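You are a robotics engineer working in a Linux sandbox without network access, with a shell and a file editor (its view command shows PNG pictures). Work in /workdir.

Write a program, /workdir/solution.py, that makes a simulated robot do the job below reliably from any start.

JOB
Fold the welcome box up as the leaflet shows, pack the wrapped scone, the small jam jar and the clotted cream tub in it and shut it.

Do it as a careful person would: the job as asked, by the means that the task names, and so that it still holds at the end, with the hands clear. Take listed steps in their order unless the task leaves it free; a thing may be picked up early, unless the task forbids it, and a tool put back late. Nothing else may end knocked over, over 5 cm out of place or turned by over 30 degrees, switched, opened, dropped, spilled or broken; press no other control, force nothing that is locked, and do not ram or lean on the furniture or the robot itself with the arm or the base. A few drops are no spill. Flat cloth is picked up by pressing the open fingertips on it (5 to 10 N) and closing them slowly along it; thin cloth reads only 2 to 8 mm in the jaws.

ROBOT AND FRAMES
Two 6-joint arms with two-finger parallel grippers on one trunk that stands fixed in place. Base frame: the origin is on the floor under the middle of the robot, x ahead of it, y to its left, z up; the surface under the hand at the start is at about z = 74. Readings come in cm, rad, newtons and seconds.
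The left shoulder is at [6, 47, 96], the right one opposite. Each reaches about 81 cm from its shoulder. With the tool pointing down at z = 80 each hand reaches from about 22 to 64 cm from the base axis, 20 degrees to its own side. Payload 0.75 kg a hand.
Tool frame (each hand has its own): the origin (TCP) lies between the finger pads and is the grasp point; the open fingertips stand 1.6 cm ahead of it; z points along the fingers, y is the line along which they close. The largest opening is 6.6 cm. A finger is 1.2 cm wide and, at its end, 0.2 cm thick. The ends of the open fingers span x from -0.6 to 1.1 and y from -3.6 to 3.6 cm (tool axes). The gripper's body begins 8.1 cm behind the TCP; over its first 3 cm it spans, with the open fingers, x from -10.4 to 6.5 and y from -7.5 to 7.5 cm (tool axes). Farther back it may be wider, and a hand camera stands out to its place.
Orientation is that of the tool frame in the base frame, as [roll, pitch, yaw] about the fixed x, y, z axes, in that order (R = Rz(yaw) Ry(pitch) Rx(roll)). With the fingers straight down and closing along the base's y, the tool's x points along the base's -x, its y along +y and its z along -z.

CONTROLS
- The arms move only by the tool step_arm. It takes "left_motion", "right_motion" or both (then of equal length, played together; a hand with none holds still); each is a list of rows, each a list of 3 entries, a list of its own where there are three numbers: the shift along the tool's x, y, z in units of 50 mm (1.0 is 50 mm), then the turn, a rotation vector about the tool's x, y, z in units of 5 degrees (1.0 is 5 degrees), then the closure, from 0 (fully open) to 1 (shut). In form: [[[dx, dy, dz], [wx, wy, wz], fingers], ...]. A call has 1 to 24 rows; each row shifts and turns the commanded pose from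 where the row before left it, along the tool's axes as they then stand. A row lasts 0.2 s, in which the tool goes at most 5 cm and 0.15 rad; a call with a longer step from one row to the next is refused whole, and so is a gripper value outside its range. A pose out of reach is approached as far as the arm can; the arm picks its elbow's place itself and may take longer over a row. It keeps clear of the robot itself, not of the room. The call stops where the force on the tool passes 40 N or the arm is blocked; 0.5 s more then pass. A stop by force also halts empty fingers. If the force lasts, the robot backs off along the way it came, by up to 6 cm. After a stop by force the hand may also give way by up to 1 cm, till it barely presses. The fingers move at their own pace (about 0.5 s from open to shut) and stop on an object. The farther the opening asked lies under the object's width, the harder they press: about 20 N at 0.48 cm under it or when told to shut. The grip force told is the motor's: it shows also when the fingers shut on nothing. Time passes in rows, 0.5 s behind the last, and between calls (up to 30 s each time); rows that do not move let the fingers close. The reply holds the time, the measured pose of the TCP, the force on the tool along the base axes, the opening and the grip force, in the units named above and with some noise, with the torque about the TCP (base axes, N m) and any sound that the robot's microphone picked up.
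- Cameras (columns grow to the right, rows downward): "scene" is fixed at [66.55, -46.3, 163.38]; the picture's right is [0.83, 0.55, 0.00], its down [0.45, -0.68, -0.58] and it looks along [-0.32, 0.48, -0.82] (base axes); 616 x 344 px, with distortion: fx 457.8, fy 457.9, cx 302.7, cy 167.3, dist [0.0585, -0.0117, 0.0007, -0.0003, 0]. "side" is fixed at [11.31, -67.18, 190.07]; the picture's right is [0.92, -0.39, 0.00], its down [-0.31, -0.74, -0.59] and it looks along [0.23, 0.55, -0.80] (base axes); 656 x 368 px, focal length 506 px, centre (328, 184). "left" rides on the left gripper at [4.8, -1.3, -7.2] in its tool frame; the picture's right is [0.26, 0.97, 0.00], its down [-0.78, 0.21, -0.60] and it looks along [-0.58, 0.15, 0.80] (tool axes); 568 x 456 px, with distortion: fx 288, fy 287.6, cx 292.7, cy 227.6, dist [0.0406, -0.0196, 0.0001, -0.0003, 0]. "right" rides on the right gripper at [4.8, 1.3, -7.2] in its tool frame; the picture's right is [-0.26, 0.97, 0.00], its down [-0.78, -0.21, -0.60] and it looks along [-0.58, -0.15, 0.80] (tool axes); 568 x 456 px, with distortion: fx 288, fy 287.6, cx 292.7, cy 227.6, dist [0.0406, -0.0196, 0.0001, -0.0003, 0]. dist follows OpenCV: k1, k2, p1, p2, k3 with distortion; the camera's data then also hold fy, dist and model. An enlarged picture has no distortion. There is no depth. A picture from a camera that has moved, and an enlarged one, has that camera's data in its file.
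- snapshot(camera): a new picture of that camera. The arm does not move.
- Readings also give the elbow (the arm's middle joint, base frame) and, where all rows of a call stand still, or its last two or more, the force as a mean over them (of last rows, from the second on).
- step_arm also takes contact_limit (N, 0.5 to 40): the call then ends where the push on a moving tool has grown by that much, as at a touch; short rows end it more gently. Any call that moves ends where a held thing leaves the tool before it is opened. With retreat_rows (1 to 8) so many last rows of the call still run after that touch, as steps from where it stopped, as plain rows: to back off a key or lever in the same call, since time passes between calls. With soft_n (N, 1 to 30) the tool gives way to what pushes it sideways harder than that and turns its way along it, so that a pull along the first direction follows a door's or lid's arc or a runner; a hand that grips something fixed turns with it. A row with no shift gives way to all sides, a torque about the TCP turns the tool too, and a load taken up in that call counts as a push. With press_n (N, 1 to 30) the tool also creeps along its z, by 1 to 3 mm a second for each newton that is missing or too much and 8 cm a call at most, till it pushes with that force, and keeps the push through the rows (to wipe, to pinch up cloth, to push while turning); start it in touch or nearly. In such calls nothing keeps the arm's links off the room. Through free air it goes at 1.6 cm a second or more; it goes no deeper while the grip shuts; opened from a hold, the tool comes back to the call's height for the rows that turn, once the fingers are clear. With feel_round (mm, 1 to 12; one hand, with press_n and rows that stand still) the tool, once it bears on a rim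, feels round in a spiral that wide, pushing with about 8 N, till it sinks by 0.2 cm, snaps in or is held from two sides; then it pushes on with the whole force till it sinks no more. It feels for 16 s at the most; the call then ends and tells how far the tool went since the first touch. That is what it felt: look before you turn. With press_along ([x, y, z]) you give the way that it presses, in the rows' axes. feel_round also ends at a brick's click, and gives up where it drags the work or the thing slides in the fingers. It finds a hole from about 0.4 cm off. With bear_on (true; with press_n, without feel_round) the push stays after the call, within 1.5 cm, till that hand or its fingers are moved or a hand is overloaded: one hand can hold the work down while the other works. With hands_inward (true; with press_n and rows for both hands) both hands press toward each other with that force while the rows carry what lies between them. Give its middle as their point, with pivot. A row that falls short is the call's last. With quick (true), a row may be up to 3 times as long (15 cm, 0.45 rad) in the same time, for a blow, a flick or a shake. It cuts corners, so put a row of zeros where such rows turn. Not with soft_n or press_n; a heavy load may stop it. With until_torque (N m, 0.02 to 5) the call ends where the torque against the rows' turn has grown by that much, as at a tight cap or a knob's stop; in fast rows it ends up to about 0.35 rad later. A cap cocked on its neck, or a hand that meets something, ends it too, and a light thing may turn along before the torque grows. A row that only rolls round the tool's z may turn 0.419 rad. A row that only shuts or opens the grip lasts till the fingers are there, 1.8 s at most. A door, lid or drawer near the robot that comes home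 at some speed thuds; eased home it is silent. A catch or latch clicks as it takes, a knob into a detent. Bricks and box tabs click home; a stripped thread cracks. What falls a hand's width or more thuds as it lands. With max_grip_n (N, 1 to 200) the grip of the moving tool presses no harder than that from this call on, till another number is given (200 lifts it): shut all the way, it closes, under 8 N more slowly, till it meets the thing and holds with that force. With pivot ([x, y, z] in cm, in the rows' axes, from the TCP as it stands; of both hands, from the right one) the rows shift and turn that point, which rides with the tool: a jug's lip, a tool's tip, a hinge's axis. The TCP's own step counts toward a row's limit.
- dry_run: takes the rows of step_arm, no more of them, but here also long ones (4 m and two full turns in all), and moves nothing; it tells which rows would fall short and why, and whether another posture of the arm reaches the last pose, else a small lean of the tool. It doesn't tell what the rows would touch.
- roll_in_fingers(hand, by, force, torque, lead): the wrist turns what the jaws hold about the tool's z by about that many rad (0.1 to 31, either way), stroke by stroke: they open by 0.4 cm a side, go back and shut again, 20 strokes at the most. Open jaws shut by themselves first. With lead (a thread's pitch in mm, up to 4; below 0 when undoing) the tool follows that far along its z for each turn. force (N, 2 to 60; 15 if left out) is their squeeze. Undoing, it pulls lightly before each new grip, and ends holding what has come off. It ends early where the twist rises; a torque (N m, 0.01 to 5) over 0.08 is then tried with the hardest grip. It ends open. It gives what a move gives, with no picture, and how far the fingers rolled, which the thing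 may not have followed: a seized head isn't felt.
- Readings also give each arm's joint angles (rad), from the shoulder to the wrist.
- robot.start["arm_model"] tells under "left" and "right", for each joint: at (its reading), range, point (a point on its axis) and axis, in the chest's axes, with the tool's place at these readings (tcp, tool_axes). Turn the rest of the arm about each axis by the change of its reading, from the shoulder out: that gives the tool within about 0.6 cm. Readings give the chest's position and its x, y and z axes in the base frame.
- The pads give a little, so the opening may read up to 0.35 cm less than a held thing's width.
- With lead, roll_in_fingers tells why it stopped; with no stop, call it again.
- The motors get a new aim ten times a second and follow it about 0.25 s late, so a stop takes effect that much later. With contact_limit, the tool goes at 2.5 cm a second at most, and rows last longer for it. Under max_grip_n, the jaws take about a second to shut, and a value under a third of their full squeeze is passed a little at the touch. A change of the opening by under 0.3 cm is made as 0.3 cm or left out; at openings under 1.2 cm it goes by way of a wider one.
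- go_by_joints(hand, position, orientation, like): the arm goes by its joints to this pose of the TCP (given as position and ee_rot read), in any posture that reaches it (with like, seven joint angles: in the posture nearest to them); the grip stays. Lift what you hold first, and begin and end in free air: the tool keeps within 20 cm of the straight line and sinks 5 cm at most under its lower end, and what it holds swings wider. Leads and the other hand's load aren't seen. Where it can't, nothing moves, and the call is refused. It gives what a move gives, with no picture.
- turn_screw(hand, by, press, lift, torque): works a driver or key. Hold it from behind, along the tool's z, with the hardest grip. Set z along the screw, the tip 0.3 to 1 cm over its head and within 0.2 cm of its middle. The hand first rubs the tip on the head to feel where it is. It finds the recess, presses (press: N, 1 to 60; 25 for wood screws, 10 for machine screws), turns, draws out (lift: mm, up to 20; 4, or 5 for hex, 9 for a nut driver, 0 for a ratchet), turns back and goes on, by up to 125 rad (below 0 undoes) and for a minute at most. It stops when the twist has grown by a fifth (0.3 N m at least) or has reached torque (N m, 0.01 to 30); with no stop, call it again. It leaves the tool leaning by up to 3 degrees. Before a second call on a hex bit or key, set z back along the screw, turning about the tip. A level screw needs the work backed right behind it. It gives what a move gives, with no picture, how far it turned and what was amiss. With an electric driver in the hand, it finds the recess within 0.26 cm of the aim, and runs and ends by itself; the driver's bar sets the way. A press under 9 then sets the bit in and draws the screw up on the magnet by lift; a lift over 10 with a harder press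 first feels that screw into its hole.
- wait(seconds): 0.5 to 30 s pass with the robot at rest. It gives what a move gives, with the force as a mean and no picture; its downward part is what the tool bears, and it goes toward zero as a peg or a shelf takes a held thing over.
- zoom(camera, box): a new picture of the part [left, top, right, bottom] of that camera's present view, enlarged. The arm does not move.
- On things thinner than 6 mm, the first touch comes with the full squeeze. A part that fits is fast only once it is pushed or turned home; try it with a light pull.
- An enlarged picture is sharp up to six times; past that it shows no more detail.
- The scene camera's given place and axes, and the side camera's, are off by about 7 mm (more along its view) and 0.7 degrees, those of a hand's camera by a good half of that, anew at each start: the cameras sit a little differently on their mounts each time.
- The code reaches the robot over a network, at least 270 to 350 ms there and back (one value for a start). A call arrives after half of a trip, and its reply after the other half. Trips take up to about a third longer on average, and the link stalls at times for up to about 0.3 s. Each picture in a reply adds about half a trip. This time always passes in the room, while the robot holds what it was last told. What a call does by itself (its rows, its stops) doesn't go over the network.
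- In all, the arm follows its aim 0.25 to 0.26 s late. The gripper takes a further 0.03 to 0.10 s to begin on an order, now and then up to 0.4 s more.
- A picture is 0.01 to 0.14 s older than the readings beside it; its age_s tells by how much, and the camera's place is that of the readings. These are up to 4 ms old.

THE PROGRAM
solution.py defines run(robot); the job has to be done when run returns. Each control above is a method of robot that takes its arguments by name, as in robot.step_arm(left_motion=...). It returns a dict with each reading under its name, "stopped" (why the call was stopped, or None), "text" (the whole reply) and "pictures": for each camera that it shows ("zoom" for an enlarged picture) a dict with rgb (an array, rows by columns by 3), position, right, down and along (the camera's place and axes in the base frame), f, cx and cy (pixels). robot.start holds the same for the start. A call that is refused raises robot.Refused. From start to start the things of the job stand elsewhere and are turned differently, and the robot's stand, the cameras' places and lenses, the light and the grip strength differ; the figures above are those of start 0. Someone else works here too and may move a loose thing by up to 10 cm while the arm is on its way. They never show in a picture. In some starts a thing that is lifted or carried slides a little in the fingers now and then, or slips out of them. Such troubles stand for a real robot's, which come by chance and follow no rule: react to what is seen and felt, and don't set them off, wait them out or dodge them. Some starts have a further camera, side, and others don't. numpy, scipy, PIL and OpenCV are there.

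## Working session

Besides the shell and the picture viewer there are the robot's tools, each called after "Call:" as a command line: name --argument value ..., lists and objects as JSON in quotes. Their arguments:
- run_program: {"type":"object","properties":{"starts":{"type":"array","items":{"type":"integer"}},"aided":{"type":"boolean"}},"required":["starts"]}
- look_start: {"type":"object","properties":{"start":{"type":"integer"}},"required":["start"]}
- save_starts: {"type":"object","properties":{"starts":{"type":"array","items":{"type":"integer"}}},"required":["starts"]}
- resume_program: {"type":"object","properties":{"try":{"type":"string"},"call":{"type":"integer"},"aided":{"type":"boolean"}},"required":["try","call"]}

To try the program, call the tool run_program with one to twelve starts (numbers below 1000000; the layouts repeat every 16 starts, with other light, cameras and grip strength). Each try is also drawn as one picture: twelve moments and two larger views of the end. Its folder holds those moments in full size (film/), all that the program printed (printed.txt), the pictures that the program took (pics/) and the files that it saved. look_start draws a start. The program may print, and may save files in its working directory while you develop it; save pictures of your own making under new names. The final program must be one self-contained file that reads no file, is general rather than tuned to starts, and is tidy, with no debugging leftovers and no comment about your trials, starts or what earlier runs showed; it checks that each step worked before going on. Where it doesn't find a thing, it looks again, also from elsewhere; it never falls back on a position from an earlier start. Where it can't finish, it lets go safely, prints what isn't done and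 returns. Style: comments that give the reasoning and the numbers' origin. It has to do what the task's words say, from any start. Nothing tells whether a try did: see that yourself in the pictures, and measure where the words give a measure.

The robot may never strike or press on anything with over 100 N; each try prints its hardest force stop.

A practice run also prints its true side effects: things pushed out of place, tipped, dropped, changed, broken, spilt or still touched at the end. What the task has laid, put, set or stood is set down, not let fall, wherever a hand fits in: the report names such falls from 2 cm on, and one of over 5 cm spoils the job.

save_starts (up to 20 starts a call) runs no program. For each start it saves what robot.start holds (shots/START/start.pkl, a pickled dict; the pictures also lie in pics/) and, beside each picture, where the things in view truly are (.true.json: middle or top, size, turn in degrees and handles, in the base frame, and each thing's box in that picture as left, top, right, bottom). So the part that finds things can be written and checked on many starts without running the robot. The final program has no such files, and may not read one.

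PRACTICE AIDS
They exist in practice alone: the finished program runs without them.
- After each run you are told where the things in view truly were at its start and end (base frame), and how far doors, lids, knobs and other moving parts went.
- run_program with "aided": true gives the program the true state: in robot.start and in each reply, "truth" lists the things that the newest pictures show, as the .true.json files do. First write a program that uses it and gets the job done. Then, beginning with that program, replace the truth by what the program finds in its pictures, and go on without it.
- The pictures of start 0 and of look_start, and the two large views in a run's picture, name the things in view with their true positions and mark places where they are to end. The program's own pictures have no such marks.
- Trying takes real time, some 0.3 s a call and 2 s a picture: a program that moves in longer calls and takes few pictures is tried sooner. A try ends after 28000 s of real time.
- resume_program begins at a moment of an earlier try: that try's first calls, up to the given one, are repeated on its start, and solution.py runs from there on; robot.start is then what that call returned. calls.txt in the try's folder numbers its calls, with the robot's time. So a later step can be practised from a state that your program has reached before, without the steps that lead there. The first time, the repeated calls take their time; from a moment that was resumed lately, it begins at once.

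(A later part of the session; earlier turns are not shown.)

Call:
run_program --starts '[6]' --aided true

```text
start 6: the program ran to its end; ended at 3 s after 6 calls; force stops 0; side effects: none; picture: runs/002_start6/film.png
truly, at the start (base frame, cm): welcome box middle [45.4, 17.6, 74.1], turned 19.0 degrees; wrapped scone middle [32.2, -7.6, 75.5], turned 85.0 degrees; welcome box inside top [45.4, 17.8, 74.3], turned 19.0 degrees; small jam jar middle [50.2, -4.5, 75.6], turned -111.0 degrees; clotted cream tub middle [46.9, -15.6, 75.3], turned -111.0 degrees; welcome box left side middle [34.7, 13.9, 74.1], turned to -0.0 degrees (shut 90.0, open 0.0); welcome box left back ear middle [31.2, 24.0, 74.1], turned to 0.0 degrees (shut 90.0, open 0.0); welcome box back wall middle [41.9, 27.8, 74.1], turned to -0.0 degrees (shut 90.0, open 0.0); welcome box left front ear middle [38.3, 3.7, 74.1], turned to -0.0 degrees (shut 90.0, open 0.0); welcome box left lid wing middle [28.7, 34.5, 74.1], turned to 0.0 degrees (shut 90.0, open 0.0); welcome box front wall middle [49.0, 7.4, 74.1], turned to -0.0 degrees (shut 90.0, open 0.0); welcome box lid middle [38.5, 37.6, 74.1], turned to 0.0 degrees (shut 90.0, open 0.0); welcome box right side middle [56.1, 21.3, 74.1], turned to -0.0 degrees (shut 90.0, open 0.0); welcome box right back ear middle [52.6, 31.5, 74.1], turned to 0.0 degrees (shut 90.0, open 0.0); welcome box inner wall middle [50.9, 1.8, 74.1], turned to -0.0 degrees (shut 90.0, open 0.0); welcome box wall top middle [50.0, 4.6, 74.1], turned to -0.0 degrees (shut 90.0, open 0.0)
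truly, at the end (base frame, cm): welcome box middle [45.4, 17.6, 74.1], turned 19.0 degrees; wrapped scone middle [32.2, -7.6, 75.5], turned 85.0 degrees; welcome box inside top [45.4, 17.8, 74.3], turned 19.0 degrees; small jam jar middle [50.2, -4.5, 75.6], turned -111.0 degrees; clotted cream tub middle [46.9, -15.6, 75.3], turned -111.0 degrees; welcome box left side middle [34.7, 13.9, 74.1], turned to -0.0 degrees (shut 90.0, open 0.0); welcome box left back ear middle [31.2, 24.0, 74.1], turned to 0.0 degrees (shut 90.0, open 0.0); welcome box back wall middle [41.9, 27.8, 74.1], turned to -0.0 degrees (shut 90.0, open 0.0); welcome box left front ear middle [38.3, 3.7, 74.1], turned to -0.0 degrees (shut 90.0, open 0.0); welcome box left lid wing middle [28.7, 34.5, 74.1], turned to 0.0 degrees (shut 90.0, open 0.0); welcome box front wall middle [49.0, 7.4, 74.1], turned to -0.0 degrees (shut 90.0, open 0.0); welcome box lid middle [38.5, 37.6, 74.1], turned to 0.0 degrees (shut 90.0, open 0.0); welcome box right side middle [56.1, 21.3, 74.1], turned to -0.0 degrees (shut 90.0, open 0.0); welcome box right back ear middle [52.6, 31.5, 74.1], turned to 0.0 degrees (shut 90.0, open 0.0); welcome box inner wall middle [50.9, 1.8, 74.1], turned to -0.0 degrees (shut 90.0, open 0.0); welcome box wall top middle [50.0, 4.6, 74.1], turned to -0.0 degrees (shut 90.0, open 0.0)
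truly, parts that move: welcome box left side turns from 90 (shut) to 0 (open) degrees: -0 at the start, -0 to -0 on the way, -0 at the end; welcome box left back ear turns from 90 (shut) to 0 (open) degrees: 0 at the start, 0 to 0 on the way, 0 at the end; welcome box back wall turns from 90 (shut) to 0 (open) degrees: -0 at the start, -0 to -0 on the way, -0 at the end; welcome box left front ear turns from 90 (shut) to 0 (open) degrees: -0 at the start, -0 to -0 on the way, -0 at the end; welcome box left lid wing turns from 90 (shut) to 0 (open) degrees: 0 at the start, 0 to 0 on the way, 0 at the end; welcome box front wall turns from 90 (shut) to 0 (open) degrees: -0 at the start, -0 to -0 on the way, -0 at the end; welcome box lid turns from 90 (shut) to 0 (open) degrees: 0 at the start, 0 to 0 on the way, 0 at the end; welcome box right side turns from 90 (shut) to 0 (open) degrees: -0 at the start, -0 to -0 on the way, -0 at the end
1], 'now': 0.0, 'shut_open': [90.0, 0.0]}
{'name': 'welcome box front wall', 'centre': [49.0, 7.4, 74.1], 'moves': 'turns', 'axis': [-0.94, -0.33, 0.0], 'pivot': [48.1, 9.9, 74.1], 'now': -0.0, 'shut_open': [90.0, 0.0]}
{'name': 'welcome box lid', 'centre': [38.5, 37.6, 74.1], 'moves': 'turns', 'axis': [0.94, 0.33, 0.0], 'pivot': [41.0, 30.3, 74.1], 'now': 0.0, 'shut_open': [90.0, 0.0]}
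{'name': 'welcome box right side', 'centre': [56.1, 21.3, 74.1], 'moves': 'turns', 'axis': [0.33, -0.94, 0.0], 'pivot': [53.6, 20.4, 74.1], 'now': -0.0, 'shut_open': [90.0, 0.0]}
{'name': 'welcome box right back ear', 'centre': [52.6, 31.5, 74.1], 'handles': [[51.4, 33.5, 74.1]], 'moves': 'turns', 'axis': [0.94, 0.33, 0.0], 'pivot': [53.6, 28.7, 74.1], 'now': 0.0, 'shut_open': [90.0, 0.0]}
{'name': 'welcome box inner wall', 'centre': [50.9, 1.8, 74.1], 'handles': [[51.5, 0.1, 74.1]], 'moves': 'turns', 'axis': [-0.94, -0.33, 0.0], 'pivot': [50.1, 4.3, 74.1], 'now': -0.0, 'shut_open': [90.0, 0.0]}
{'name': 'welcome box wall top', 'centre': [50.0, 4.6, 74.1], 'moves': 'turns', 'axis': [-0.94, -0.33, 0.0], 'pivot': [49.8, 4.9, 74.1], 'now': -0.0, 'shut_open': [90.0, 0.0]}
1.79 times; it has an f, cx and cy of its own
{'position': array([  1.69,  80.61, 134.94]), 'right': array([-0.8883, -0.4592,  0.    ]), 'down': array([-0.2767,  0.5353, -0.798 ]), 'along': array([ 0.3665, -0.7089, -0.6026]), 'f': 736.3, 'cx': 557.6, 'cy': 270.1, 'age_s': 0.047, 'rgb': (346, 616, 3)}
{'position': array([  1.69,  80.61, 134.94]), 'right': array([-0.8883, -0.4592,  0.    ]), 'down': array([-0.2767,  0.5353, -0.798 ]), 'along': array([ 0.3665, -0.7089, -0.6026]), 'f': 1444.8, 'cx': 1091.4, 'cy': 440.4, 'age_s': 0.039, 'rgb': (346, 616, 3)}
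{'position': array([  1.69,  80.61, 134.94]), 'right': array([-0.8883, -0.4592,  0.    ]), 'down': array([-0.2767,  0.5353, -0.798 ]), 'along': array([ 0.3665, -0.7089, -0.6026]), 'f': 1438.9, 'cx': 835.2, 'cy': 509.9, 'age_s': 0.052, 'rgb': (346, 616, 3)}
{'position': array([  1.69,  80.61, 134.94]), 'right': array([-0.8883, -0.4592,  0.    ]), 'down': array([-0.2767,  0.5353, -0.798 ]), 'along': array([ 0.3665, -0.7089, -0.6026]), 'f': 1437.7, 'cx': 988.3, 'cy': 198.7, 'age_s': 0.051, 'rgb': (346, 616, 3)}
{'position': array([  1.69,  80.61, 134.94]), 'right': array([-0.8883, -0.4592,  0.    ]), 'down': array([-0.2767,  0.5353, -0.798 ]), 'along': array([ 0.3665, -0.7089, -0.6026]), 'f': 1431.9, 'cx': 731.3, 'cy': 319.6, 'age_s': 0.043, 'rgb': (346, 616, 3)}
```

```bash
cd /workdir; ls -R runs/002_start6; cat runs/002_start6/calls.txt; python3 - <<'E'
from PIL import Image
import glob
fs=sorted(glob.glob('runs/002_start6/pics/*zoom*.png'))
print(fs)
M=Image.new('RGB',(1232,346*3))
for i,f in enumerate(fs): M.paste(Image.open(f),((i%2)*616,(i//2)*346))
M.save('/tmp/a.png')
E
```

```text
runs/002_start6:
calls.txt
film
film.png
pics
printed.txt
solution.py

runs/002_start6/film:
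00_0s.png
01_0s.png
02_0s.png
03_0s.png
04_0s.png
05_0s.png
06_3s.png
07_3s.png
08_3s.png
09_3s.png
10_3s.png
11_3s.png

runs/002_start6/pics:
000_left.json
000_left.png
000_right.json
000_right.png
000_scene.json
000_scene.png
000_side.json
000_side.png
001_zoom.json
001_zoom.png
002_zoom.json
002_zoom.png
003_zoom.json
003_zoom.png
004_zoom.json
004_zoom.png
005_zoom.json
005_zoom.png
006_zoom.json
006_zoom.png
1 0.2 s zoom
2 0.8 s zoom
3 1.2 s zoom
4 1.7 s zoom
5 2.2 s zoom
6 2.7 s zoom
['runs/002_start6/pics/001_zoom.png', 'runs/002_start6/pics/002_zoom.png', 'runs/002_start6/pics/003_zoom.png', 'runs/002_start6/pics/004_zoom.png', 'runs/002_start6/pics/005_zoom.png', 'runs/002_start6/pics/006_zoom.png']
```

View /tmp/a.png

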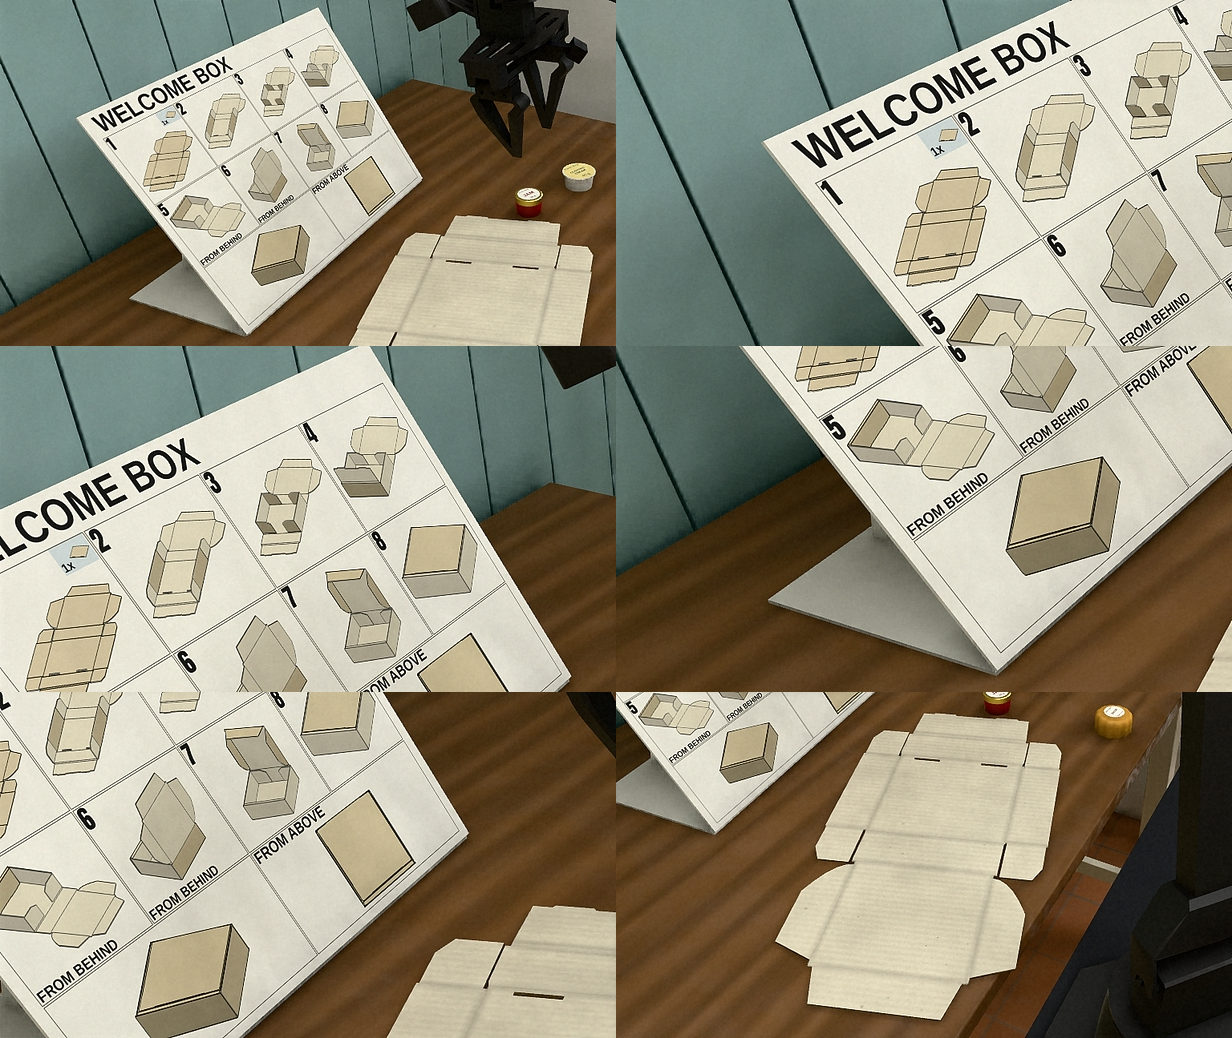

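```bash
cd /workdir; pip list 2>/dev/null | head -40; which gcc g++ cc clang; python3 - <<'E'
import json,glob,numpy as np,collections
acc=collections.defaultdict(list)
for s in range(16):
    th={}
    for f in glob.glob(f'shots/{s}/pics/*.true.json'):
        for t in json.load(open(f))['things']: th[t['name']]=t
    b=th['welcome box']; c=np.array(b['centre'][:2])
    # yaw from the long line of pivots
    if 'welcome box lid' in th and 'welcome box inner wall' in th:
        d=np.array(th['welcome box lid']['centre'][:2])-th['welcome box inner wall']['centre'][:2]
        v=d/np.linalg.norm(d)
    else: 
        a=np.radians(b['yaw']); v=np.array([-np.sin(a),np.cos(a)])
    u=np.array([v[1],-v[0]])
    for n,t in th.items():
        if 'welcome box' in n:
            for k in ('centre','pivot','top'):
                if k in t: p=np.array(t[k][:2])-c; acc[n,k].append([p@u,p@v])
            if 'handles' in t: p=np.array(t['handles'][0][:2])-c; acc[n,'h'].append([p@u,p@v])
    if 'leaflet' in th: print(th['leaflet'])
for k in sorted(acc): print(k,len(acc[k]),np.round(np.mean(acc[k],0),2),np.round(np.std(acc[k],0),2))
E
cat > solution.py <<'E'
import numpy as np, time
def run(robot):
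    def show(tag,r):
        print(tag, r['time_s'], r['left_position'], r['left_ee_rot'], r['left_wrist_force'], r['left_width'], r['stopped'], list(r.get('pictures',{})))
    show('start',robot.start)
    Z=[[0,0,0],[0,0,0],0]
    t=time.time()
    r=robot.step_arm(left_motion=[Z]); show('zero',r); print(r['text']); print(r.keys()); print(time.time()-t)
    for i in range(3):
        r=robot.step_arm(left_motion=[Z]); show('zero',r)
    r=robot.step_arm(left_motion=[[[0,0,.5],[0,0,0],0]]*4); show('down10',r)
    r=robot.step_arm(left_motion=[Z]); show('zero',r)
    r=robot.step_arm(left_motion=[[[0,0,-.5],[0,0,0],0]]*4); show('up10',r)
    r=robot.step_arm(left_motion=[[[0,0,.5],[0,0,0],0]]*4); show('down10',r)
    for i in range(5):
        r=robot.step_arm(left_motion=[[[0,0,-.04],[0,0,0],0]]); show('up.2',r)
    for i in range(5):
        r=robot.step_arm(left_motion=[[[0,0.04,0],[0,0,0],1]]); show('y.2',r)
    print(time.time()-t)
    r=robot.wait(seconds=1); show('wait',r); print(r['text'])
    r=robot.dry_run(left_motion=[[[0,-10,0],[0,0,0],1]]); print(r)
    r=robot.snapshot(camera='left'); print(r['text'], r.keys())
    print(time.time()-t)
E
```

```text
{'name': 'leaflet', 'centre': [66.2, 24.4, 87.3], 'size': [42.0, 19.3, 26.5], 'yaw': -81.0, 'tilt': 0, 'foot_top_z': [74.0, 100.5], 'box': [53, 220, 436, 464]}
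('welcome box', 'centre') 16 [0. 0.] [0. 0.]
('welcome box back wall', 'centre') 16 [-1.000e-02  1.082e+01] [0.04 0.04]
('welcome box back wall', 'pivot') 16 [0.   8.15] [0.04 0.04]
('welcome box front wall', 'centre') 16 [  0.   -10.84] [0.05 0.04]
('welcome box front wall', 'pivot') 16 [-0.01 -8.17] [0.04 0.04]
('welcome box inner wall', 'centre') 16 [-1.000e-02 -1.676e+01] [0.06 0.02]
('welcome box inner wall', 'h') 16 [ -0.   -18.57] [0.06 0.05]
('welcome box inner wall', 'pivot') 16 [  0.   -14.14] [0.05 0.04]
('welcome box inside', 'top') 16 [0.   0.16] [0.04 0.05]
('welcome box left back ear', 'centre') 16 [-11.31  10.75] [0.05 0.06]
('welcome box left back ear', 'h') 16 [-10.26  13.03] [0.06 0.05]
('welcome box left back ear', 'pivot') 16 [-11.39   7.81] [0.05 0.04]
('welcome box left front ear', 'centre') 16 [-11.3  -10.76] [0.04 0.05]
('welcome box left front ear', 'h') 16 [-10.25 -13.03] [0.05 0.04]
('welcome box left front ear', 'pivot') 16 [-11.38  -7.83] [0.04 0.04]
('welcome box left lid wing', 'centre') 11 [-10.24  21.45] [0.07 0.04]
('welcome box left lid wing', 'h') 11 [-11.89  22.7 ] [0.06 0.05]
('welcome box left lid wing', 'pivot') 11 [-8.19 21.13] [0.06 0.03]
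('welcome box left side', 'centre') 16 [-1.132e+01  1.000e-02] [0.04 0.04]
('welcome box left side', 'pivot') 16 [-8.64 -0.  ] [0.04 0.05]
('welcome box lid', 'centre') 10 [-0.   21.14] [0.06 0.02]
('welcome box lid', 'pivot') 10 [-0.   13.47] [0.05 0.03]
('welcome box right back ear', 'centre') 14 [11.31 10.76] [0.05 0.05]
('welcome box right back ear', 'h') 14 [10.86 13.01] [0.04 0.04]
('welcome box right back ear', 'pivot') 14 [11.37  7.81] [0.05 0.05]
('welcome box right front ear', 'centre') 11 [ 11.28 -10.76] [0.03 0.05]
('welcome box right front ear', 'h') 11 [ 10.87 -13.03] [0.06 0.05]
('welcome box right front ear', 'pivot') 11 [11.37 -7.82] [0.03 0.06]
('welcome box right lid wing', 'centre') 1 [10.17 21.47] [0. 0.]
('welcome box right lid wing', 'h') 1 [11.86 22.72] [0. 0.]
('welcome box right lid wing', 'pivot') 1 [ 8.18 21.19] [0. 0.]
('welcome box right side', 'centre') 16 [1.132e+01 1.000e-02] [0.04 0.04]
('welcome box right side', 'pivot') 16 [ 8.65 -0.02] [0.04 0.05]
('welcome box wall top', 'centre') 16 [ 1.000e-02 -1.381e+01] [0.04 0.05]
('welcome box wall top', 'pivot') 16 [-1.000e-02 -1.347e+01] [0.03 0.04]which: no gcc in (/usr/local/sbin:/usr/local/bin:/usr/sbin:/usr/bin:/sbin:/bin)
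which: no g++ in (/usr/local/sbin:/usr/local/bin:/usr/sbin:/usr/bin:/sbin:/bin)
which: no cc in (/usr/local/sbin:/usr/local/bin:/usr/sbin:/usr/bin:/sbin:/bin)
which: no clang in (/usr/local/sbin:/usr/local/bin:/usr/sbin:/usr/bin:/sbin:/bin)
```

Call:
run_program --starts '[0]'

```text
start 0: the program ran to its end; ended at 24 s after 21 calls; force stops 0; side effects: none; picture: runs/003_start0/film.png
truly, at the start (base frame, cm): welcome box middle [43.0, 17.2, 74.1], turned 16.0 degrees; wrapped scone middle [41.4, -26.2, 75.5], turned 56.0 degrees; welcome box inside top [42.9, 17.4, 74.3], turned 16.0 degrees; small jam jar middle [45.5, -10.5, 75.6], turned -101.0 degrees; clotted cream tub middle [58.4, -14.5, 75.3], turned -50.0 degrees; welcome box left side middle [32.1, 14.1, 74.1], turned to -0.0 degrees (shut 90.0, open 0.0); welcome box left front ear middle [35.1, 3.7, 74.1], turned to -0.0 degrees (shut 90.0, open 0.0); welcome box left back ear middle [29.1, 24.4, 74.1], turned to 0.0 degrees (shut 90.0, open 0.0); welcome box front wall middle [46.0, 6.8, 74.1], turned to -0.0 degrees (shut 90.0, open 0.0); welcome box back wall middle [39.9, 27.6, 74.1], turned to -0.0 degrees (shut 90.0, open 0.0); welcome box wall top middle [46.8, 4.0, 74.1], turned to -0.0 degrees (shut 90.0, open 0.0); welcome box inner wall middle [47.6, 1.1, 74.1], turned to -0.0 degrees (shut 90.0, open 0.0); welcome box left lid wing middle [27.1, 35.0, 74.1], turned to 0.0 degrees (shut 90.0, open 0.0); welcome box right side middle [53.8, 20.4, 74.1], turned to -0.0 degrees (shut 90.0, open 0.0); welcome box lid middle [37.0, 37.5, 74.1], turned to 0.0 degrees (shut 90.0, open 0.0); welcome box right front ear middle [56.8, 10.1, 74.1], turned to -0.0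 degrees (shut 90.0, open 0.0)
truly, at the end (base frame, cm): welcome box middle [43.0, 17.2, 74.1], turned 16.0 degrees; wrapped scone middle [41.4, -26.2, 75.5], turned 56.0 degrees; welcome box inside top [42.9, 17.4, 74.3], turned 16.0 degrees; small jam jar middle [45.5, -10.5, 75.6], turned -101.0 degrees; clotted cream tub middle [58.4, -14.5, 75.3], turned -50.0 degrees; welcome box left side middle [32.1, 14.1, 74.1], turned to -0.0 degrees (shut 90.0, open 0.0); welcome box left back ear middle [29.1, 24.4, 74.1], turned to 0.0 degrees (shut 90.0, open 0.0); welcome box left front ear middle [35.1, 3.7, 74.1], turned to -0.0 degrees (shut 90.0, open 0.0); welcome box back wall middle [39.9, 27.6, 74.1], turned to -0.0 degrees (shut 90.0, open 0.0); welcome box front wall middle [46.0, 6.8, 74.1], turned to -0.0 degrees (shut 90.0, open 0.0); welcome box wall top middle [46.8, 4.0, 74.1], turned to -0.0 degrees (shut 90.0, open 0.0); welcome box inner wall middle [47.6, 1.1, 74.1], turned to -0.0 degrees (shut 90.0, open 0.0); welcome box left lid wing middle [27.1, 35.0, 74.1], turned to 0.0 degrees (shut 90.0, open 0.0); welcome box right side middle [53.8, 20.4, 74.1], turned to -0.0 degrees (shut 90.0, open 0.0); welcome box lid middle [37.0, 37.5, 74.1], turned to 0.0 degrees (shut 90.0, open 0.0); welcome box right back ear middle [50.8, 30.7, 74.1], turned to 0.0 degrees (shut 90.0, open 0.0)
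truly, parts that move: welcome box left side turns from 90 (shut) to 0 (open) degrees: -0 at the start, -0 to -0 on the way, -0 at the end; welcome box left front ear turns from 90 (shut) to 0 (open) degrees: -0 at the start, -0 to -0 on the way, -0 at the end; welcome box left back ear turns from 90 (shut) to 0 (open) degrees: 0 at the start, 0 to 0 on the way, 0 at the end; welcome box front wall turns from 90 (shut) to 0 (open) degrees: -0 at the start, -0 to -0 on the way, -0 at the end; welcome box back wall turns from 90 (shut) to 0 (open) degrees: -0 at the start, -0 to -0 on the way, -0 at the end; welcome box wall top turns from 90 (shut) to 0 (open) degrees: -0 at the start, -0 to -0 on the way, -0 at the end; welcome box inner wall turns from 90 (shut) to 0 (open) degrees: -0 at the start, -0 to -0 on the way, -0 at the end; welcome box left lid wing turns from 90 (shut) to 0 (open) degrees: 0 at the start, 0 to 0 on the way, 0 at the end
133, -0.007, -3.142] [-2.4, 3.2, -1.7] 6.59 None []
down10 5.7 [32.37, 14.32, 92.08] [3.142, 0.0, 3.14] [0.9, -1.2, 5.2] 6.59 None []
zero 6.8 [32.35, 14.36, 92.0] [3.142, 0.0, 3.14] [0.7, -1.0, 5.8] 6.59 None []
up10 8.4 [32.38, 14.41, 99.94] [3.112, -0.024, -3.142] [0.1, -0.3, -6.3] 6.59 None []
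down10 10.1 [32.39, 14.29, 92.06] [-3.141, 0.0, 3.14] [1.2, -1.5, 3.1] 6.59 None []
up.2 11.1 [32.38, 14.3, 91.97] [-3.141, 0.0, 3.14] [-2.0, 1.7, 1.5] 6.59 None []
up.2 12.2 [32.35, 14.35, 91.96] [3.14, -0.002, 3.14] [-2.5, 3.2, -0.6] 6.59 None []
up.2 13.2 [32.33, 14.43, 91.97] [3.136, -0.006, 3.14] [-5.6, 6.5, -2.3] 6.59 None []
up.2 14.3 [32.28, 14.48, 92.02] [3.133, -0.007, 3.14] [-5.9, 7.1, -3.6] 6.59 None []
up.2 15.3 [32.22, 14.52, 92.03] [3.129, -0.011, 3.14] [-4.2, 5.1, -3.0] 6.59 None []
y.2 16.9 [32.35, 14.59, 92.06] [3.129, -0.009, 3.14] [-0.6, -1.0, -1.3] 0.0 None []
y.2 17.9 [32.36, 14.65, 92.05] [3.129, -0.011, 3.14] [3.7, -6.8, 1.2] 0.0 None []
y.2 19.0 [32.39, 14.92, 91.88] [3.126, -0.014, 3.14] [4.9, -9.4, 1.7] 0.0 None []
y.2 20.1 [32.34, 15.15, 91.66] [3.121, -0.017, 3.14] [7.0, -9.4, 0.0] 0.0 None []
y.2 21.1 [32.34, 15.36, 91.49] [3.117, -0.021, 3.14] [8.5, -11.3, -0.6] 0.0 None []
10.655213832855225
wait 23.0 [32.33, 15.39, 91.48] [3.117, -0.021, 3.14] [6.9, -9.6, 0.5] 0.0 None []
time_s: 23.0
left_position: [32.33, 15.39, 91.48]
left_ee_rot: [3.117, -0.021, 3.14]
left_wrist_force: [6.9, -9.6, 0.5]
left_mean force: [7.64, -9.95, -0.55]
left_torque: [0.31, 0.16, -0.03]
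left_width: 0.0
left_grip_force: 15.5
left_joint angles: [0.876, 0.284, 0.0, 1.686, 0.002, 1.203, 0.873]
left_elbow: [15.09, 36.08, 123.11]
right_position: [31.22, -16.7, 107.46]
right_ee_rot: [-3.136, -0.009, -3.14]
right_wrist_force: [-0.9, -0.3, 0.0]
right_mean force: [-0.33, -0.18, -0.16]
right_torque: [-0.04, -0.03, 0.01]
right_width: 6.59
right_grip_force: 0.1
right_joint angles: [0.874, 0.127, 0.0, 1.361, 0.005, 1.663, 0.873]
right_elbow: [12.19, -39.49, 125.02]
chest position: [-0.02, 0.01, 95.99]
chest axes: [[1.0, 0.0, 0.0], [0.0, 1.0, 0.0], [0.0, 0.0, 1.0]]
{'stopped': None, 'text': 'left hand would fall short: row 1 (row 1: the arm is stretched; short by 29.9 cm and 0.0 rad; no clear posture reaches the last pose from here)', 'left hand would fall short': 'row 1 (row 1: the arm is stretched; short by 29.9 cm and 0.0 rad; no clear posture reaches the last pose from here)', 'pictures': {}}
taken dict_keys(['stopped', 'text', 'taken', 'pictures'])
12.589217901229858
```

```bash
cd /workdir; head -32 runs/003_start0/printed.txt; ls runs/003_start0/pics; python3 -c "
import pkgutil; print([m.name for m in pkgutil.iter_modules() if 'site-packages' in str(m.module_finder)])"; python3 - <<'E'
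from PIL import Image
import glob
f=sorted(glob.glob('/workdir/runs/003_start0/pics/*left.png'))[-1]
a=Image.open(f); b=Image.open(sorted(glob.glob('/workdir/runs/003_start0/film/*'))[-1]); print(b.size)
M=Image.new('RGB',(a.width+b.width,max(a.height,b.height))); M.paste(a,(0,0)); M.paste(b,(a.width,0)); M.save('/tmp/a.png')
E
```

```text
start 0.0 [32.4, 14.33, 101.3] [3.133, -0.007, 3.14] [-0.2, 0.6, -0.4] 6.59 None ['scene', 'right', 'left', 'side']
zero 0.9 [32.4, 14.33, 101.31] [3.131, -0.007, 3.14] [-4.4, 3.8, -3.3] 6.59 None []
time_s: 0.9
left_position: [32.4, 14.33, 101.31]
left_ee_rot: [3.131, -0.007, 3.14]
left_wrist_force: [-4.4, 3.8, -3.3]
left_mean force: [-3.36, 4.36, -3.13]
left_torque: [-0.24, -0.24, 0.0]
left_width: 6.59
left_grip_force: 0.2
left_joint angles: [0.892, 0.22, 0.0, 1.44, 0.0, 1.494, 0.89]
left_elbow: [13.81, 37.4, 123.99]
right_position: [31.19, -16.7, 107.46]
right_ee_rot: [-3.136, -0.009, -3.14]
right_wrist_force: [-1.9, -1.3, -0.7]
right_mean force: [-1.67, -1.2, -0.74]
right_torque: [-0.03, -0.07, -0.05]
right_width: 6.59
right_grip_force: 0.1
right_joint angles: [0.874, 0.127, 0.0, 1.363, 0.003, 1.662, 0.873]
right_elbow: [12.21, -39.6, 125.01]
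left joints allow a turn about the tool's z of: [3.84, -2.094]
chest position: [-0.02, 0.01, 95.99]
chest axes: [[1.0, 0.0, 0.0], [0.0, 1.0, 0.0], [0.0, 0.0, 1.0]]
dict_keys(['stopped', 'text', 'time_s', 'left_position', 'left_ee_rot', 'left_wrist_force', 'left_mean force', 'left_torque', 'left_width', 'left_grip_force', 'left_joint angles', 'left_elbow', 'right_position', 'right_ee_rot', 'right_wrist_force', 'right_mean force', 'right_torque', 'right_width', 'right_grip_force', 'right_joint angles', 'right_elbow', "left joints allow a turn about the tool's z of", 'chest position', 'chest axes', 'pictures'])
0.5077779293060303
zero 2.0 [32.4, 14.32, 101.32] [3.133, -0.007, -3.142] [-3.6, 4.2, -2.8] 6.59 None []
zero 3.0 [32.41, 14.32, 101.33] [3.133, -0.007, -3.142] [-2.6, 3.8, -2.5] 6.59 None []
zero 4.1 [32.41, 14.32, 101.34] [3.133, -0.007, -3.142] [-2.4, 3.2, -1.7] 6.59 None []
down10 5.7 [32.37, 14.32, 92.08] [3.142, 0.0, 3.14] [0.9, -1.2, 5.2] 6.59 None []
zero 6.8 [32.35, 14.36, 92.0] [3.142, 0.0, 3.14] [0.7, -1.0, 5.8] 6.59 None []
up10 8.4 [32.38, 14.41, 99.94] [3.112, -0.024, -3.142] [0.1, -0.3, -6.3] 6.59 None []
000_left.json
000_left.png
000_right.json
000_right.png
000_scene.json
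000_scene.png
000_side.json
000_side.png
025_left.json
025_left.png
['OpenGL', 'PIL', 'absl', 'etils', 'fsspec', 'glfw', 'importlib_resources', 'mujoco', 'numpy', 'scipy', 'typing_extensions', 'zipp']
(640, 400)
```

View /tmp/a.png

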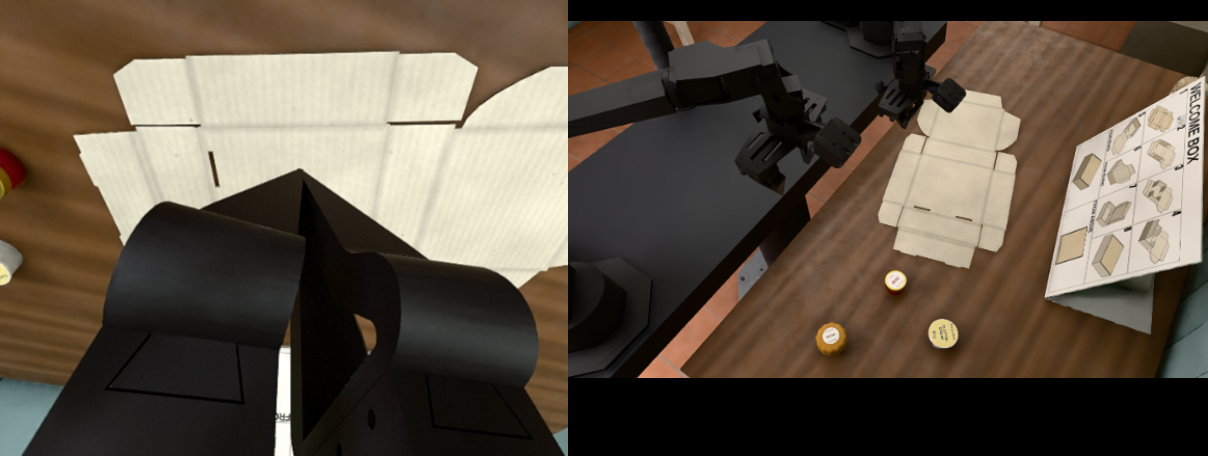

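```bash
mkdir -p /workdir/dev && cd /workdir/dev && cat > kin.py <<'E'
import numpy as np
from scipy.spatial.transform import Rotation as Rot

def rotv(w): return Rot.from_rotvec(np.asarray(w, float)).as_matrix()
def logr(R): return Rot.from_matrix(R).as_rotvec()
def rpy(a): return Rot.from_euler('xyz', a).as_matrix()
def unit(v):
    v = np.asarray(v, float); return v / np.linalg.norm(v)
J6 = [0, 1, 3, 4, 5, 6]
def axis_rot(a, t):
    c, s = np.cos(t), np.sin(t); x, y, z = a
    return c*np.eye(3) + s*np.array([[0,-z,y],[z,0,-x],[-y,x,0]]) + (1-c)*np.outer(a, a)

class Chain:
    def __init__(self, m, chest):
        self.q0 = np.array(m['at'])[J6]
        self.lim = np.array(m['range'])[J6]
        self.pt = np.array(m['point'])[J6] + chest
        self.ax = np.array([unit(m['axis'][j]) for j in J6])
        self.p0 = np.array(m['tcp']) + chest
        u, _, vt = np.linalg.svd(np.array(m['tool_axes']).T)
        self.R0 = u @ vt
    def fk(self, q, full=False):
        R = np.eye(3); t = np.zeros(3); pts = []; axs = []
        for j in range(6):
            pts.append(R @ self.pt[j] + t); axs.append(R @ self.ax[j])
            Rj = axis_rot(self.ax[j], q[j] - self.q0[j])
            t = R @ (self.pt[j] - Rj @ self.pt[j]) + t; R = R @ Rj
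        p = R @ self.p0 + t
        if full: return p, R @ self.R0, np.array(pts), np.array(axs)
        return p, R @ self.R0
    def jac(self, q):
        p, R, pts, axs = self.fk(q, True)
        return p, R, np.vstack([np.cross(axs, p - pts).T, axs.T])
    def ik(self, p, R, q, n=60):
        q = np.array(q, float); W = np.array([1, 1, 1, 20, 20, 20.])
        for _ in range(n):
            pc, Rc, J = self.jac(q)
            e = np.r_[p - pc, logr(R @ Rc.T)] * W
            if np.linalg.norm(e) < 1e-3: break
            J = J * W[:, None]
            dq = np.linalg.solve(J.T @ J + 0.3 * np.eye(6), J.T @ e)
            q = np.clip(q + dq * min(1, 0.3 / (np.abs(dq).max() + 1e-9)), self.lim[:, 0], self.lim[:, 1])
        return q, np.linalg.norm(e)
E
cd /workdir; cat dev/kin.py > solution.py; cat >> solution.py <<'E'
import pickle
def run(robot):
    s=robot.start; rng=np.random.default_rng(0); log=[]
    ch={h:Chain(s['arm_model'][h],np.array([0,0,96.])) for h in('left','right')}
    cmd={h:ch[h].fk(ch[h].q0) for h in ch}; q={h:ch[h].q0.copy() for h in ch}
    def go(qt):
        n=int(max(np.abs(qt[h]-q[h]).max() for h in ch)/0.05)+1; n=min(n,24)
        kw={}
        for h in ch:
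            rows=[]
            for i in range(1,n+1):
                p,R=ch[h].fk(q[h]+(qt[h]-q[h])*i/n); p0,R0=cmd[h]
                rows.append([list(R0.T@(p-p0)/5),list(logr(R0.T@R)/np.radians(5)),0]); cmd[h]=(p,R)
            kw[h+'_motion']=rows
        r=robot.step_arm(**kw)
        log.append(dict(qp={h:q[h].copy() for h in ch},qc={h:qt[h].copy() for h in ch},r={k:v for k,v in r.items() if k!='pictures'}))
        for h in ch: q[h]=qt[h].copy()
        if r['stopped']: print(r['stopped'])
    for k in range(45):
        qt={}
        for h,sg in (('left',1),('right',-1)):
            while 1:
                if k%3==0: t=np.array([rng.uniform(.5,1.1),rng.uniform(-.1,.9),rng.uniform(.5,1.9),rng.uniform(-.7,.7),rng.uniform(.5,1.6),rng.uniform(0,1.6)])
                else: t=q[h]+rng.uniform(-1,1,6)*(0.08 if k%3==1 else 0.03)
                p,R=ch[h].fk(t)
                if p[2]>88 and p[0]<48 and p[1]*sg>12 and np.abs(t-q[h]).max()<0.9: break
            qt[h]=t
        go(qt)
    pickle.dump(log,open('log.pkl','wb'))
E
```

```text
(no output)
```

Call:
run_program --starts '[0,13]'

```text
start 0: the program ran to its end; ended at 95 s after 45 calls; force stops 0; side effects: none; picture: runs/004_start0/film.png
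truly, at the start (base frame, cm): welcome box middle [43.0, 17.2, 74.1], turned 16.0 degrees; wrapped scone middle [41.4, -26.2, 75.5], turned 56.0 degrees; welcome box inside top [42.9, 17.4, 74.3], turned 16.0 degrees; small jam jar middle [45.5, -10.5, 75.6], turned -101.0 degrees; clotted cream tub middle [58.4, -14.5, 75.3], turned -50.0 degrees; welcome box left side middle [32.1, 14.1, 74.1], turned to -0.0 degrees (shut 90.0, open 0.0); welcome box left front ear middle [35.1, 3.7, 74.1], turned to -0.0 degrees (shut 90.0, open 0.0); welcome box left back ear middle [29.1, 24.4, 74.1], turned to 0.0 degrees (shut 90.0, open 0.0); welcome box front wall middle [46.0, 6.8, 74.1], turned to -0.0 degrees (shut 90.0, open 0.0); welcome box back wall middle [39.9, 27.6, 74.1], turned to -0.0 degrees (shut 90.0, open 0.0); welcome box wall top middle [46.8, 4.0, 74.1], turned to -0.0 degrees (shut 90.0, open 0.0); welcome box inner wall middle [47.6, 1.1, 74.1], turned to -0.0 degrees (shut 90.0, open 0.0); welcome box left lid wing middle [27.1, 35.0, 74.1], turned to 0.0 degrees (shut 90.0, open 0.0); welcome box right side middle [53.8, 20.4, 74.1], turned to -0.0 degrees (shut 90.0, open 0.0); welcome box lid middle [37.0, 37.5, 74.1], turned to 0.0 degrees (shut 90.0, open 0.0); welcome box right front ear middle [56.8, 10.1, 74.1], turned to -0.0 degrees (shut 90.0, open 0.0)
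truly, at the end (base frame, cm): welcome box middle [43.0, 17.2, 74.1], turned 16.0 degrees; wrapped scone middle [41.4, -26.2, 75.5], turned 56.0 degrees; welcome box inside top [42.9, 17.4, 74.3], turned 16.0 degrees; small jam jar middle [45.5, -10.5, 75.6], turned -101.0 degrees; clotted cream tub middle [58.4, -14.5, 75.3], turned -50.0 degrees; welcome box left back ear middle [29.1, 24.4, 74.1], turned to 0.0 degrees (shut 90.0, open 0.0); welcome box back wall middle [39.9, 27.6, 74.1], turned to -0.0 degrees (shut 90.0, open 0.0); welcome box left lid wing middle [27.1, 35.0, 74.1], turned to 0.0 degrees (shut 90.0, open 0.0); welcome box lid middle [37.0, 37.5, 74.1], turned to 0.0 degrees (shut 90.0, open 0.0); welcome box left side middle [32.1, 14.1, 74.1], turned to -0.0 degrees (shut 90.0, open 0.0); welcome box right back ear middle [50.8, 30.7, 74.1], turned to 0.0 degrees (shut 90.0, open 0.0); welcome box right lid wing middle [46.8, 40.7, 74.1], turned to 0.0 degrees (shut 90.0, open 0.0); welcome box lid flap middle [34.3, 47.0, 74.1], turned to 0.0 degrees (shut 90.0, open 0.0); welcome box right side middle [53.8, 20.4, 74.1], turned to -0.0 degrees (shut 90.0, open 0.0); welcome box left front ear middle [35.1, 3.7, 74.1], turned to -0.0 degrees (shut 90.0, open 0.0); welcome box front wall middle [46.0, 6.8, 74.1], turned to -0.0 degrees (shut 90.0, open 0.0)
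truly, parts that move: welcome box left side turns from 90 (shut) to 0 (open) degrees: -0 at the start, -0 to -0 on the way, -0 at the end; welcome box left front ear turns from 90 (shut) to 0 (open) degrees: -0 at the start, -0 to -0 on the way, -0 at the end; welcome box left back ear turns from 90 (shut) to 0 (open) degrees: 0 at the start, 0 to 0 on the way, 0 at the end; welcome box front wall turns from 90 (shut) to 0 (open) degrees: -0 at the start, -0 to -0 on the way, -0 at the end; welcome box back wall turns from 90 (shut) to 0 (open) degrees: -0 at the start, -0 to -0 on the way, -0 at the end; welcome box wall top turns from 90 (shut) to 0 (open) degrees: -0 at the start, -0 to -0 on the way, -0 at the end; welcome box inner wall turns from 90 (shut) to 0 (open) degrees: -0 at the start, -0 to -0 on the way, -0 at the end; welcome box left lid wing turns from 90 (shut) to 0 (open) degrees: 0 at the start, 0 to 0 on the way, 0 at the end

start 13: the program ran to its end; ended at 94 s after 45 calls; force stops 0; side effects: none; picture: runs/004_start13/film.png
truly, at the start (base frame, cm): welcome box middle [36.5, 9.6, 74.1], turned 8.0 degrees; wrapped scone middle [56.1, -11.2, 75.5], turned 140.0 degrees; welcome box inside top [36.5, 9.8, 74.3], turned 8.0 degrees; small jam jar middle [37.9, -16.4, 75.6], turned 19.0 degrees; clotted cream tub middle [36.8, -26.2, 75.3], turned -172.0 degrees; welcome box left side middle [25.3, 8.0, 74.1], turned to -0.0 degrees (shut 90.0, open 0.0); welcome box front wall middle [38.1, -1.1, 74.1], turned to -0.0 degrees (shut 90.0, open 0.0); welcome box back wall middle [34.9, 20.3, 74.1], turned to -0.0 degrees (shut 90.0, open 0.0); welcome box wall top middle [38.5, -4.0, 74.1], turned to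 -0.0 degrees (shut 90.0, open 0.0); welcome box left front ear middle [26.9, -2.7, 74.1], turned to -0.0 degrees (shut 90.0, open 0.0); welcome box right side middle [47.7, 11.3, 74.1], turned to -0.0 degrees (shut 90.0, open 0.0); welcome box left back ear middle [23.7, 18.6, 74.1], turned to 0.0 degrees (shut 90.0, open 0.0); welcome box inner wall middle [38.9, -7.0, 74.1], turned to -0.0 degrees (shut 90.0, open 0.0); welcome box right front ear middle [49.2, 0.6, 74.1], turned to -0.0 degrees (shut 90.0, open 0.0); welcome box right back ear middle [46.1, 21.9, 74.1], turned to 0.0 degrees (shut 90.0, open 0.0); welcome box lid middle [33.4, 30.5, 74.1], turned to 0.0 degrees (shut 90.0, open 0.0)
truly, at the end (base frame, cm): welcome box middle [36.5, 9.6, 74.1], turned 8.0 degrees; wrapped scone middle [56.1, -11.2, 75.5], turned 140.0 degrees; welcome box inside top [36.5, 9.8, 74.3], turned 8.0 degrees; small jam jar middle [37.9, -16.4, 75.6], turned 19.0 degrees; clotted cream tub middle [36.8, -26.2, 75.3], turned -172.0 degrees; welcome box lid middle [33.4, 30.5, 74.1], turned to 0.0 degrees (shut 90.0, open 0.0); welcome box back wall middle [34.9, 20.3, 74.1], turned to -0.0 degrees (shut 90.0, open 0.0); welcome box left lid wing middle [23.2, 29.4, 74.1], turned to 0.0 degrees (shut 90.0, open 0.0); welcome box right lid wing middle [43.5, 32.4, 74.1], turned to 0.0 degrees (shut 90.0, open 0.0); welcome box left back ear middle [23.7, 18.6, 74.1], turned to 0.0 degrees (shut 90.0, open 0.0); welcome box lid flap middle [32.0, 40.3, 74.1], turned to 0.0 degrees (shut 90.0, open 0.0); welcome box right back ear middle [46.1, 21.9, 74.1], turned to 0.0 degrees (shut 90.0, open 0.0); welcome box left side middle [25.3, 8.0, 74.1], turned to -0.0 degrees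 (shut 90.0, open 0.0); welcome box right side middle [47.7, 11.3, 74.1], turned to -0.0 degrees (shut 90.0, open 0.0); welcome box front wall middle [38.1, -1.1, 74.1], turned to -0.0 degrees (shut 90.0, open 0.0); welcome box left front ear middle [26.9, -2.7, 74.1], turned to -0.0 degrees (shut 90.0, open 0.0)
truly, parts that move: welcome box left side turns from 90 (shut) to 0 (open) degrees: -0 at the start, -0 to -0 on the way, -0 at the end; welcome box front wall turns from 90 (shut) to 0 (open) degrees: -0 at the start, -0 to -0 on the way, -0 at the end; welcome box back wall turns from 90 (shut) to 0 (open) degrees: -0 at the start, -0 to -0 on the way, -0 at the end; welcome box wall top turns from 90 (shut) to 0 (open) degrees: -0 at the start, -0 to -0 on the way, -0 at the end; welcome box left front ear turns from 90 (shut) to 0 (open) degrees: -0 at the start, -0 to -0 on the way, -0 at the end; welcome box right side turns from 90 (shut) to 0 (open) degrees: -0 at the start, -0 to -0 on the way, -0 at the end; welcome box left back ear turns from 90 (shut) to 0 (open) degrees: 0 at the start, 0 to 0 on the way, 0 at the end; welcome box inner wall turns from 90 (shut) to 0 (open) degrees: -0 at the start, -0 to -0 on the way, -0 at the end
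```

```bash
cd /workdir; cat > dev/an_joint.py <<'E'
import pickle,sys,numpy as np
sys.path.insert(0,'dev'); from kin import *
import cv2
np.set_printoptions(precision=4,suppress=True,linewidth=160)
for run,st in (('004_start0',0),('004_start13',13)):
    log=pickle.load(open(f'runs/{run}/log.pkl','rb')); s=pickle.load(open(f'shots/{st}/start.pkl','rb'))
    for h in ('left','right'):
        ch=Chain(s['arm_model'][h],np.array([0,0,96.]))
        qc=np.array([l['qc'][h] for l in log]); qp=np.array([l['qp'][h] for l in log]); qm=np.array([np.array(l['r'][h+'_joint angles'])[J6] for l in log])
        pe=np.array([ch.fk(a)[0]-l['r'][h+'_position'] for a,l in zip(qm,log)])
        e=qm-qc; d=qc-qp
        print(run,h,'fk err',np.abs(pe).max(0))
        for j in range(6):
            a=e[d[:,j]>0.04,j]; b=e[d[:,j]<-0.04,j]
            print('  j',j,'plus %.4f %.4f minus %.4f %.4f'%(a.mean(),a.std(),b.mean(),b.std()),len(a),len(b))
E
python3 dev/an_joint.py
```

```text
004_start0 left fk err [0.0687 0.0862 0.0822]
  j 0 plus -0.0030 0.0014 minus -0.0002 0.0021 8 10
  j 1 plus -0.0116 0.0043 minus 0.0231 0.0064 7 11
  j 2 plus -0.0082 0.0044 minus 0.0018 0.0108 14 9
  j 3 plus 0.0009 0.0029 minus 0.0094 0.0018 10 7
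  j 4 plus -0.0028 0.0029 minus 0.0074 0.0046 14 11
  j 5 plus -0.0073 0.0035 minus 0.0044 0.0021 10 12
004_start0 right fk err [0.0561 0.0564 0.0909]
  j 0 plus -0.0032 0.0026 minus 0.0011 0.0024 13 11
  j 1 plus -0.0130 0.0035 minus 0.0212 0.0049 11 12
  j 2 plus -0.0088 0.0055 minus 0.0082 0.0047 14 9
  j 3 plus -0.0015 0.0038 minus 0.0080 0.0042 13 8
  j 4 plus -0.0021 0.0043 minus 0.0071 0.0042 10 11
  j 5 plus -0.0048 0.0041 minus 0.0038 0.0026 12 10
004_start13 left fk err [0.0529 0.0542 0.0793]
  j 0 plus -0.0058 0.0026 minus -0.0021 0.0029 8 11
  j 1 plus -0.0209 0.0044 minus 0.0179 0.0072 7 11
  j 2 plus -0.0043 0.0071 minus 0.0125 0.0092 14 9
  j 3 plus 0.0031 0.0041 minus 0.0129 0.0036 10 7
  j 4 plus -0.0052 0.0039 minus 0.0037 0.0035 14 11
  j 5 plus -0.0076 0.0030 minus 0.0011 0.0045 10 12
004_start13 right fk err [0.0492 0.0735 0.0866]
  j 0 plus -0.0004 0.0022 minus 0.0032 0.0026 13 11
  j 1 plus -0.0097 0.0037 minus 0.0179 0.0061 11 12
  j 2 plus -0.0093 0.0049 minus 0.0111 0.0079 13 10
  j 3 plus -0.0061 0.0041 minus 0.0029 0.0038 13 8
  j 4 plus 0.0005 0.0048 minus 0.0063 0.0036 10 11
  j 5 plus -0.0005 0.0045 minus 0.0063 0.0042 13 10
```

```bash
cd /workdir; cat > dev/cam.py <<'E'
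import cv2
class Cam:
    def __init__(self, pic):
        self.rgb = pic.get('rgb')
        self.p = np.array(pic['position'], float)
        u, _, vt = np.linalg.svd(np.array([pic['right'], pic['down'], pic['along']], float).T)
        self.R = u @ vt
        self.fx = pic['f']; self.fy = pic.get('fy', pic['f']); self.cx = pic['cx']; self.cy = pic['cy']
        self.dist = np.array(pic.get('dist', np.zeros(5)), float)
    def project(self, P):
        c = (np.asarray(P, float) - self.p) @ self.R
        z = np.maximum(c[..., 2], 1e-3)
        x = c[..., 0] / z; y = c[..., 1] / z
        r2 = np.minimum(x*x + y*y, 2.5); k1, k2, p1, p2, k3 = self.dist
        k = 1 + r2*(k1 + r2*(k2 + r2*k3))
        return np.stack([self.fx*(x*k + 2*p1*x*y + p2*(r2 + 2*x*x)) + self.cx,
                         self.fy*(y*k + p1*(r2 + 2*y*y) + 2*p2*x*y) + self.cy], -1)
    def rays(self, uv):
        K = np.array([[self.fx, 0, self.cx], [0, self.fy, self.cy], [0, 0, 1.]])
        xy = cv2.undistortPoints(np.asarray(uv, float).reshape(-1, 1, 2), K, self.dist).reshape(-1, 2)
        return np.c_[xy, np.ones(len(xy))] @ self.R.T
    def on_plane(self, uv, z):
        d = self.rays(uv)
        return self.p + d * ((z - self.p[2]) / d[:, 2])[:, None]
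E
cat dev/kin.py dev/cam.py > solution.py; cat >> solution.py <<'E'
import pickle
def run(robot):
    s=robot.start; out={}
    c=Cam(s['pictures']['scene'])
    a=np.radians(-16); u=np.array([np.cos(a),np.sin(a),0]); v=np.array([-u[1],u[0],0]); o=np.array([36.4,11.7,74.2])
    out['blank']=[]
    for vv in (-13,-1,11,22,30):
        for uu in (-7,7):
            x,y=c.project(o+uu*u+vv*v)
            out['blank'].append(robot.zoom(camera='scene',box=[int(x-52),int(y-29),int(x+52),int(y+29)])['pictures']['zoom'])
    out['leaf']=[]
    for x,y in ((470,40),(520,70),(545,100),(440,75),(480,100),(510,130)):
        out['leaf'].append(robot.zoom(camera='scene',box=[int(x-52),int(y-29),int(x+52),int(y+29)])['pictures']['zoom'])
    # show the right gripper square to the scene camera
    ch=Chain(s['arm_model']['right'],np.array([0,0,96.]))
    out['grip']=[]
    tgt=np.array([38,-22,92.]); d=unit(tgt-c.p)
    z=unit(np.cross(np.cross(d,[0,0,-1]),d))
    for k,x in enumerate((-d,np.cross(d,z))):
        if k==1 and x[0]>0: x=-x
        R=np.array([x,np.cross(z,x),z]).T
        r=robot.go_by_joints(hand='right',position=list(tgt),orientation=list(Rot.from_matrix(R).as_euler('xyz')))
        print(r['right_position'],r['right_ee_rot'],r['right_joint angles'])
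        for g in (0,1):
            r=robot.step_arm(right_motion=[[[0,0,0],[0,0,0],g]]*4)
            x,y=c.project(tgt-5*z)
            out['grip'].append((r['right_position'],r['right_ee_rot'],robot.zoom(camera='scene',box=[int(x-120),int(y-68),int(x+120),int(y+68)])['pictures']['zoom']))
    pickle.dump(out,open('out.pkl','wb'))
E
```

```text
(no output)
```

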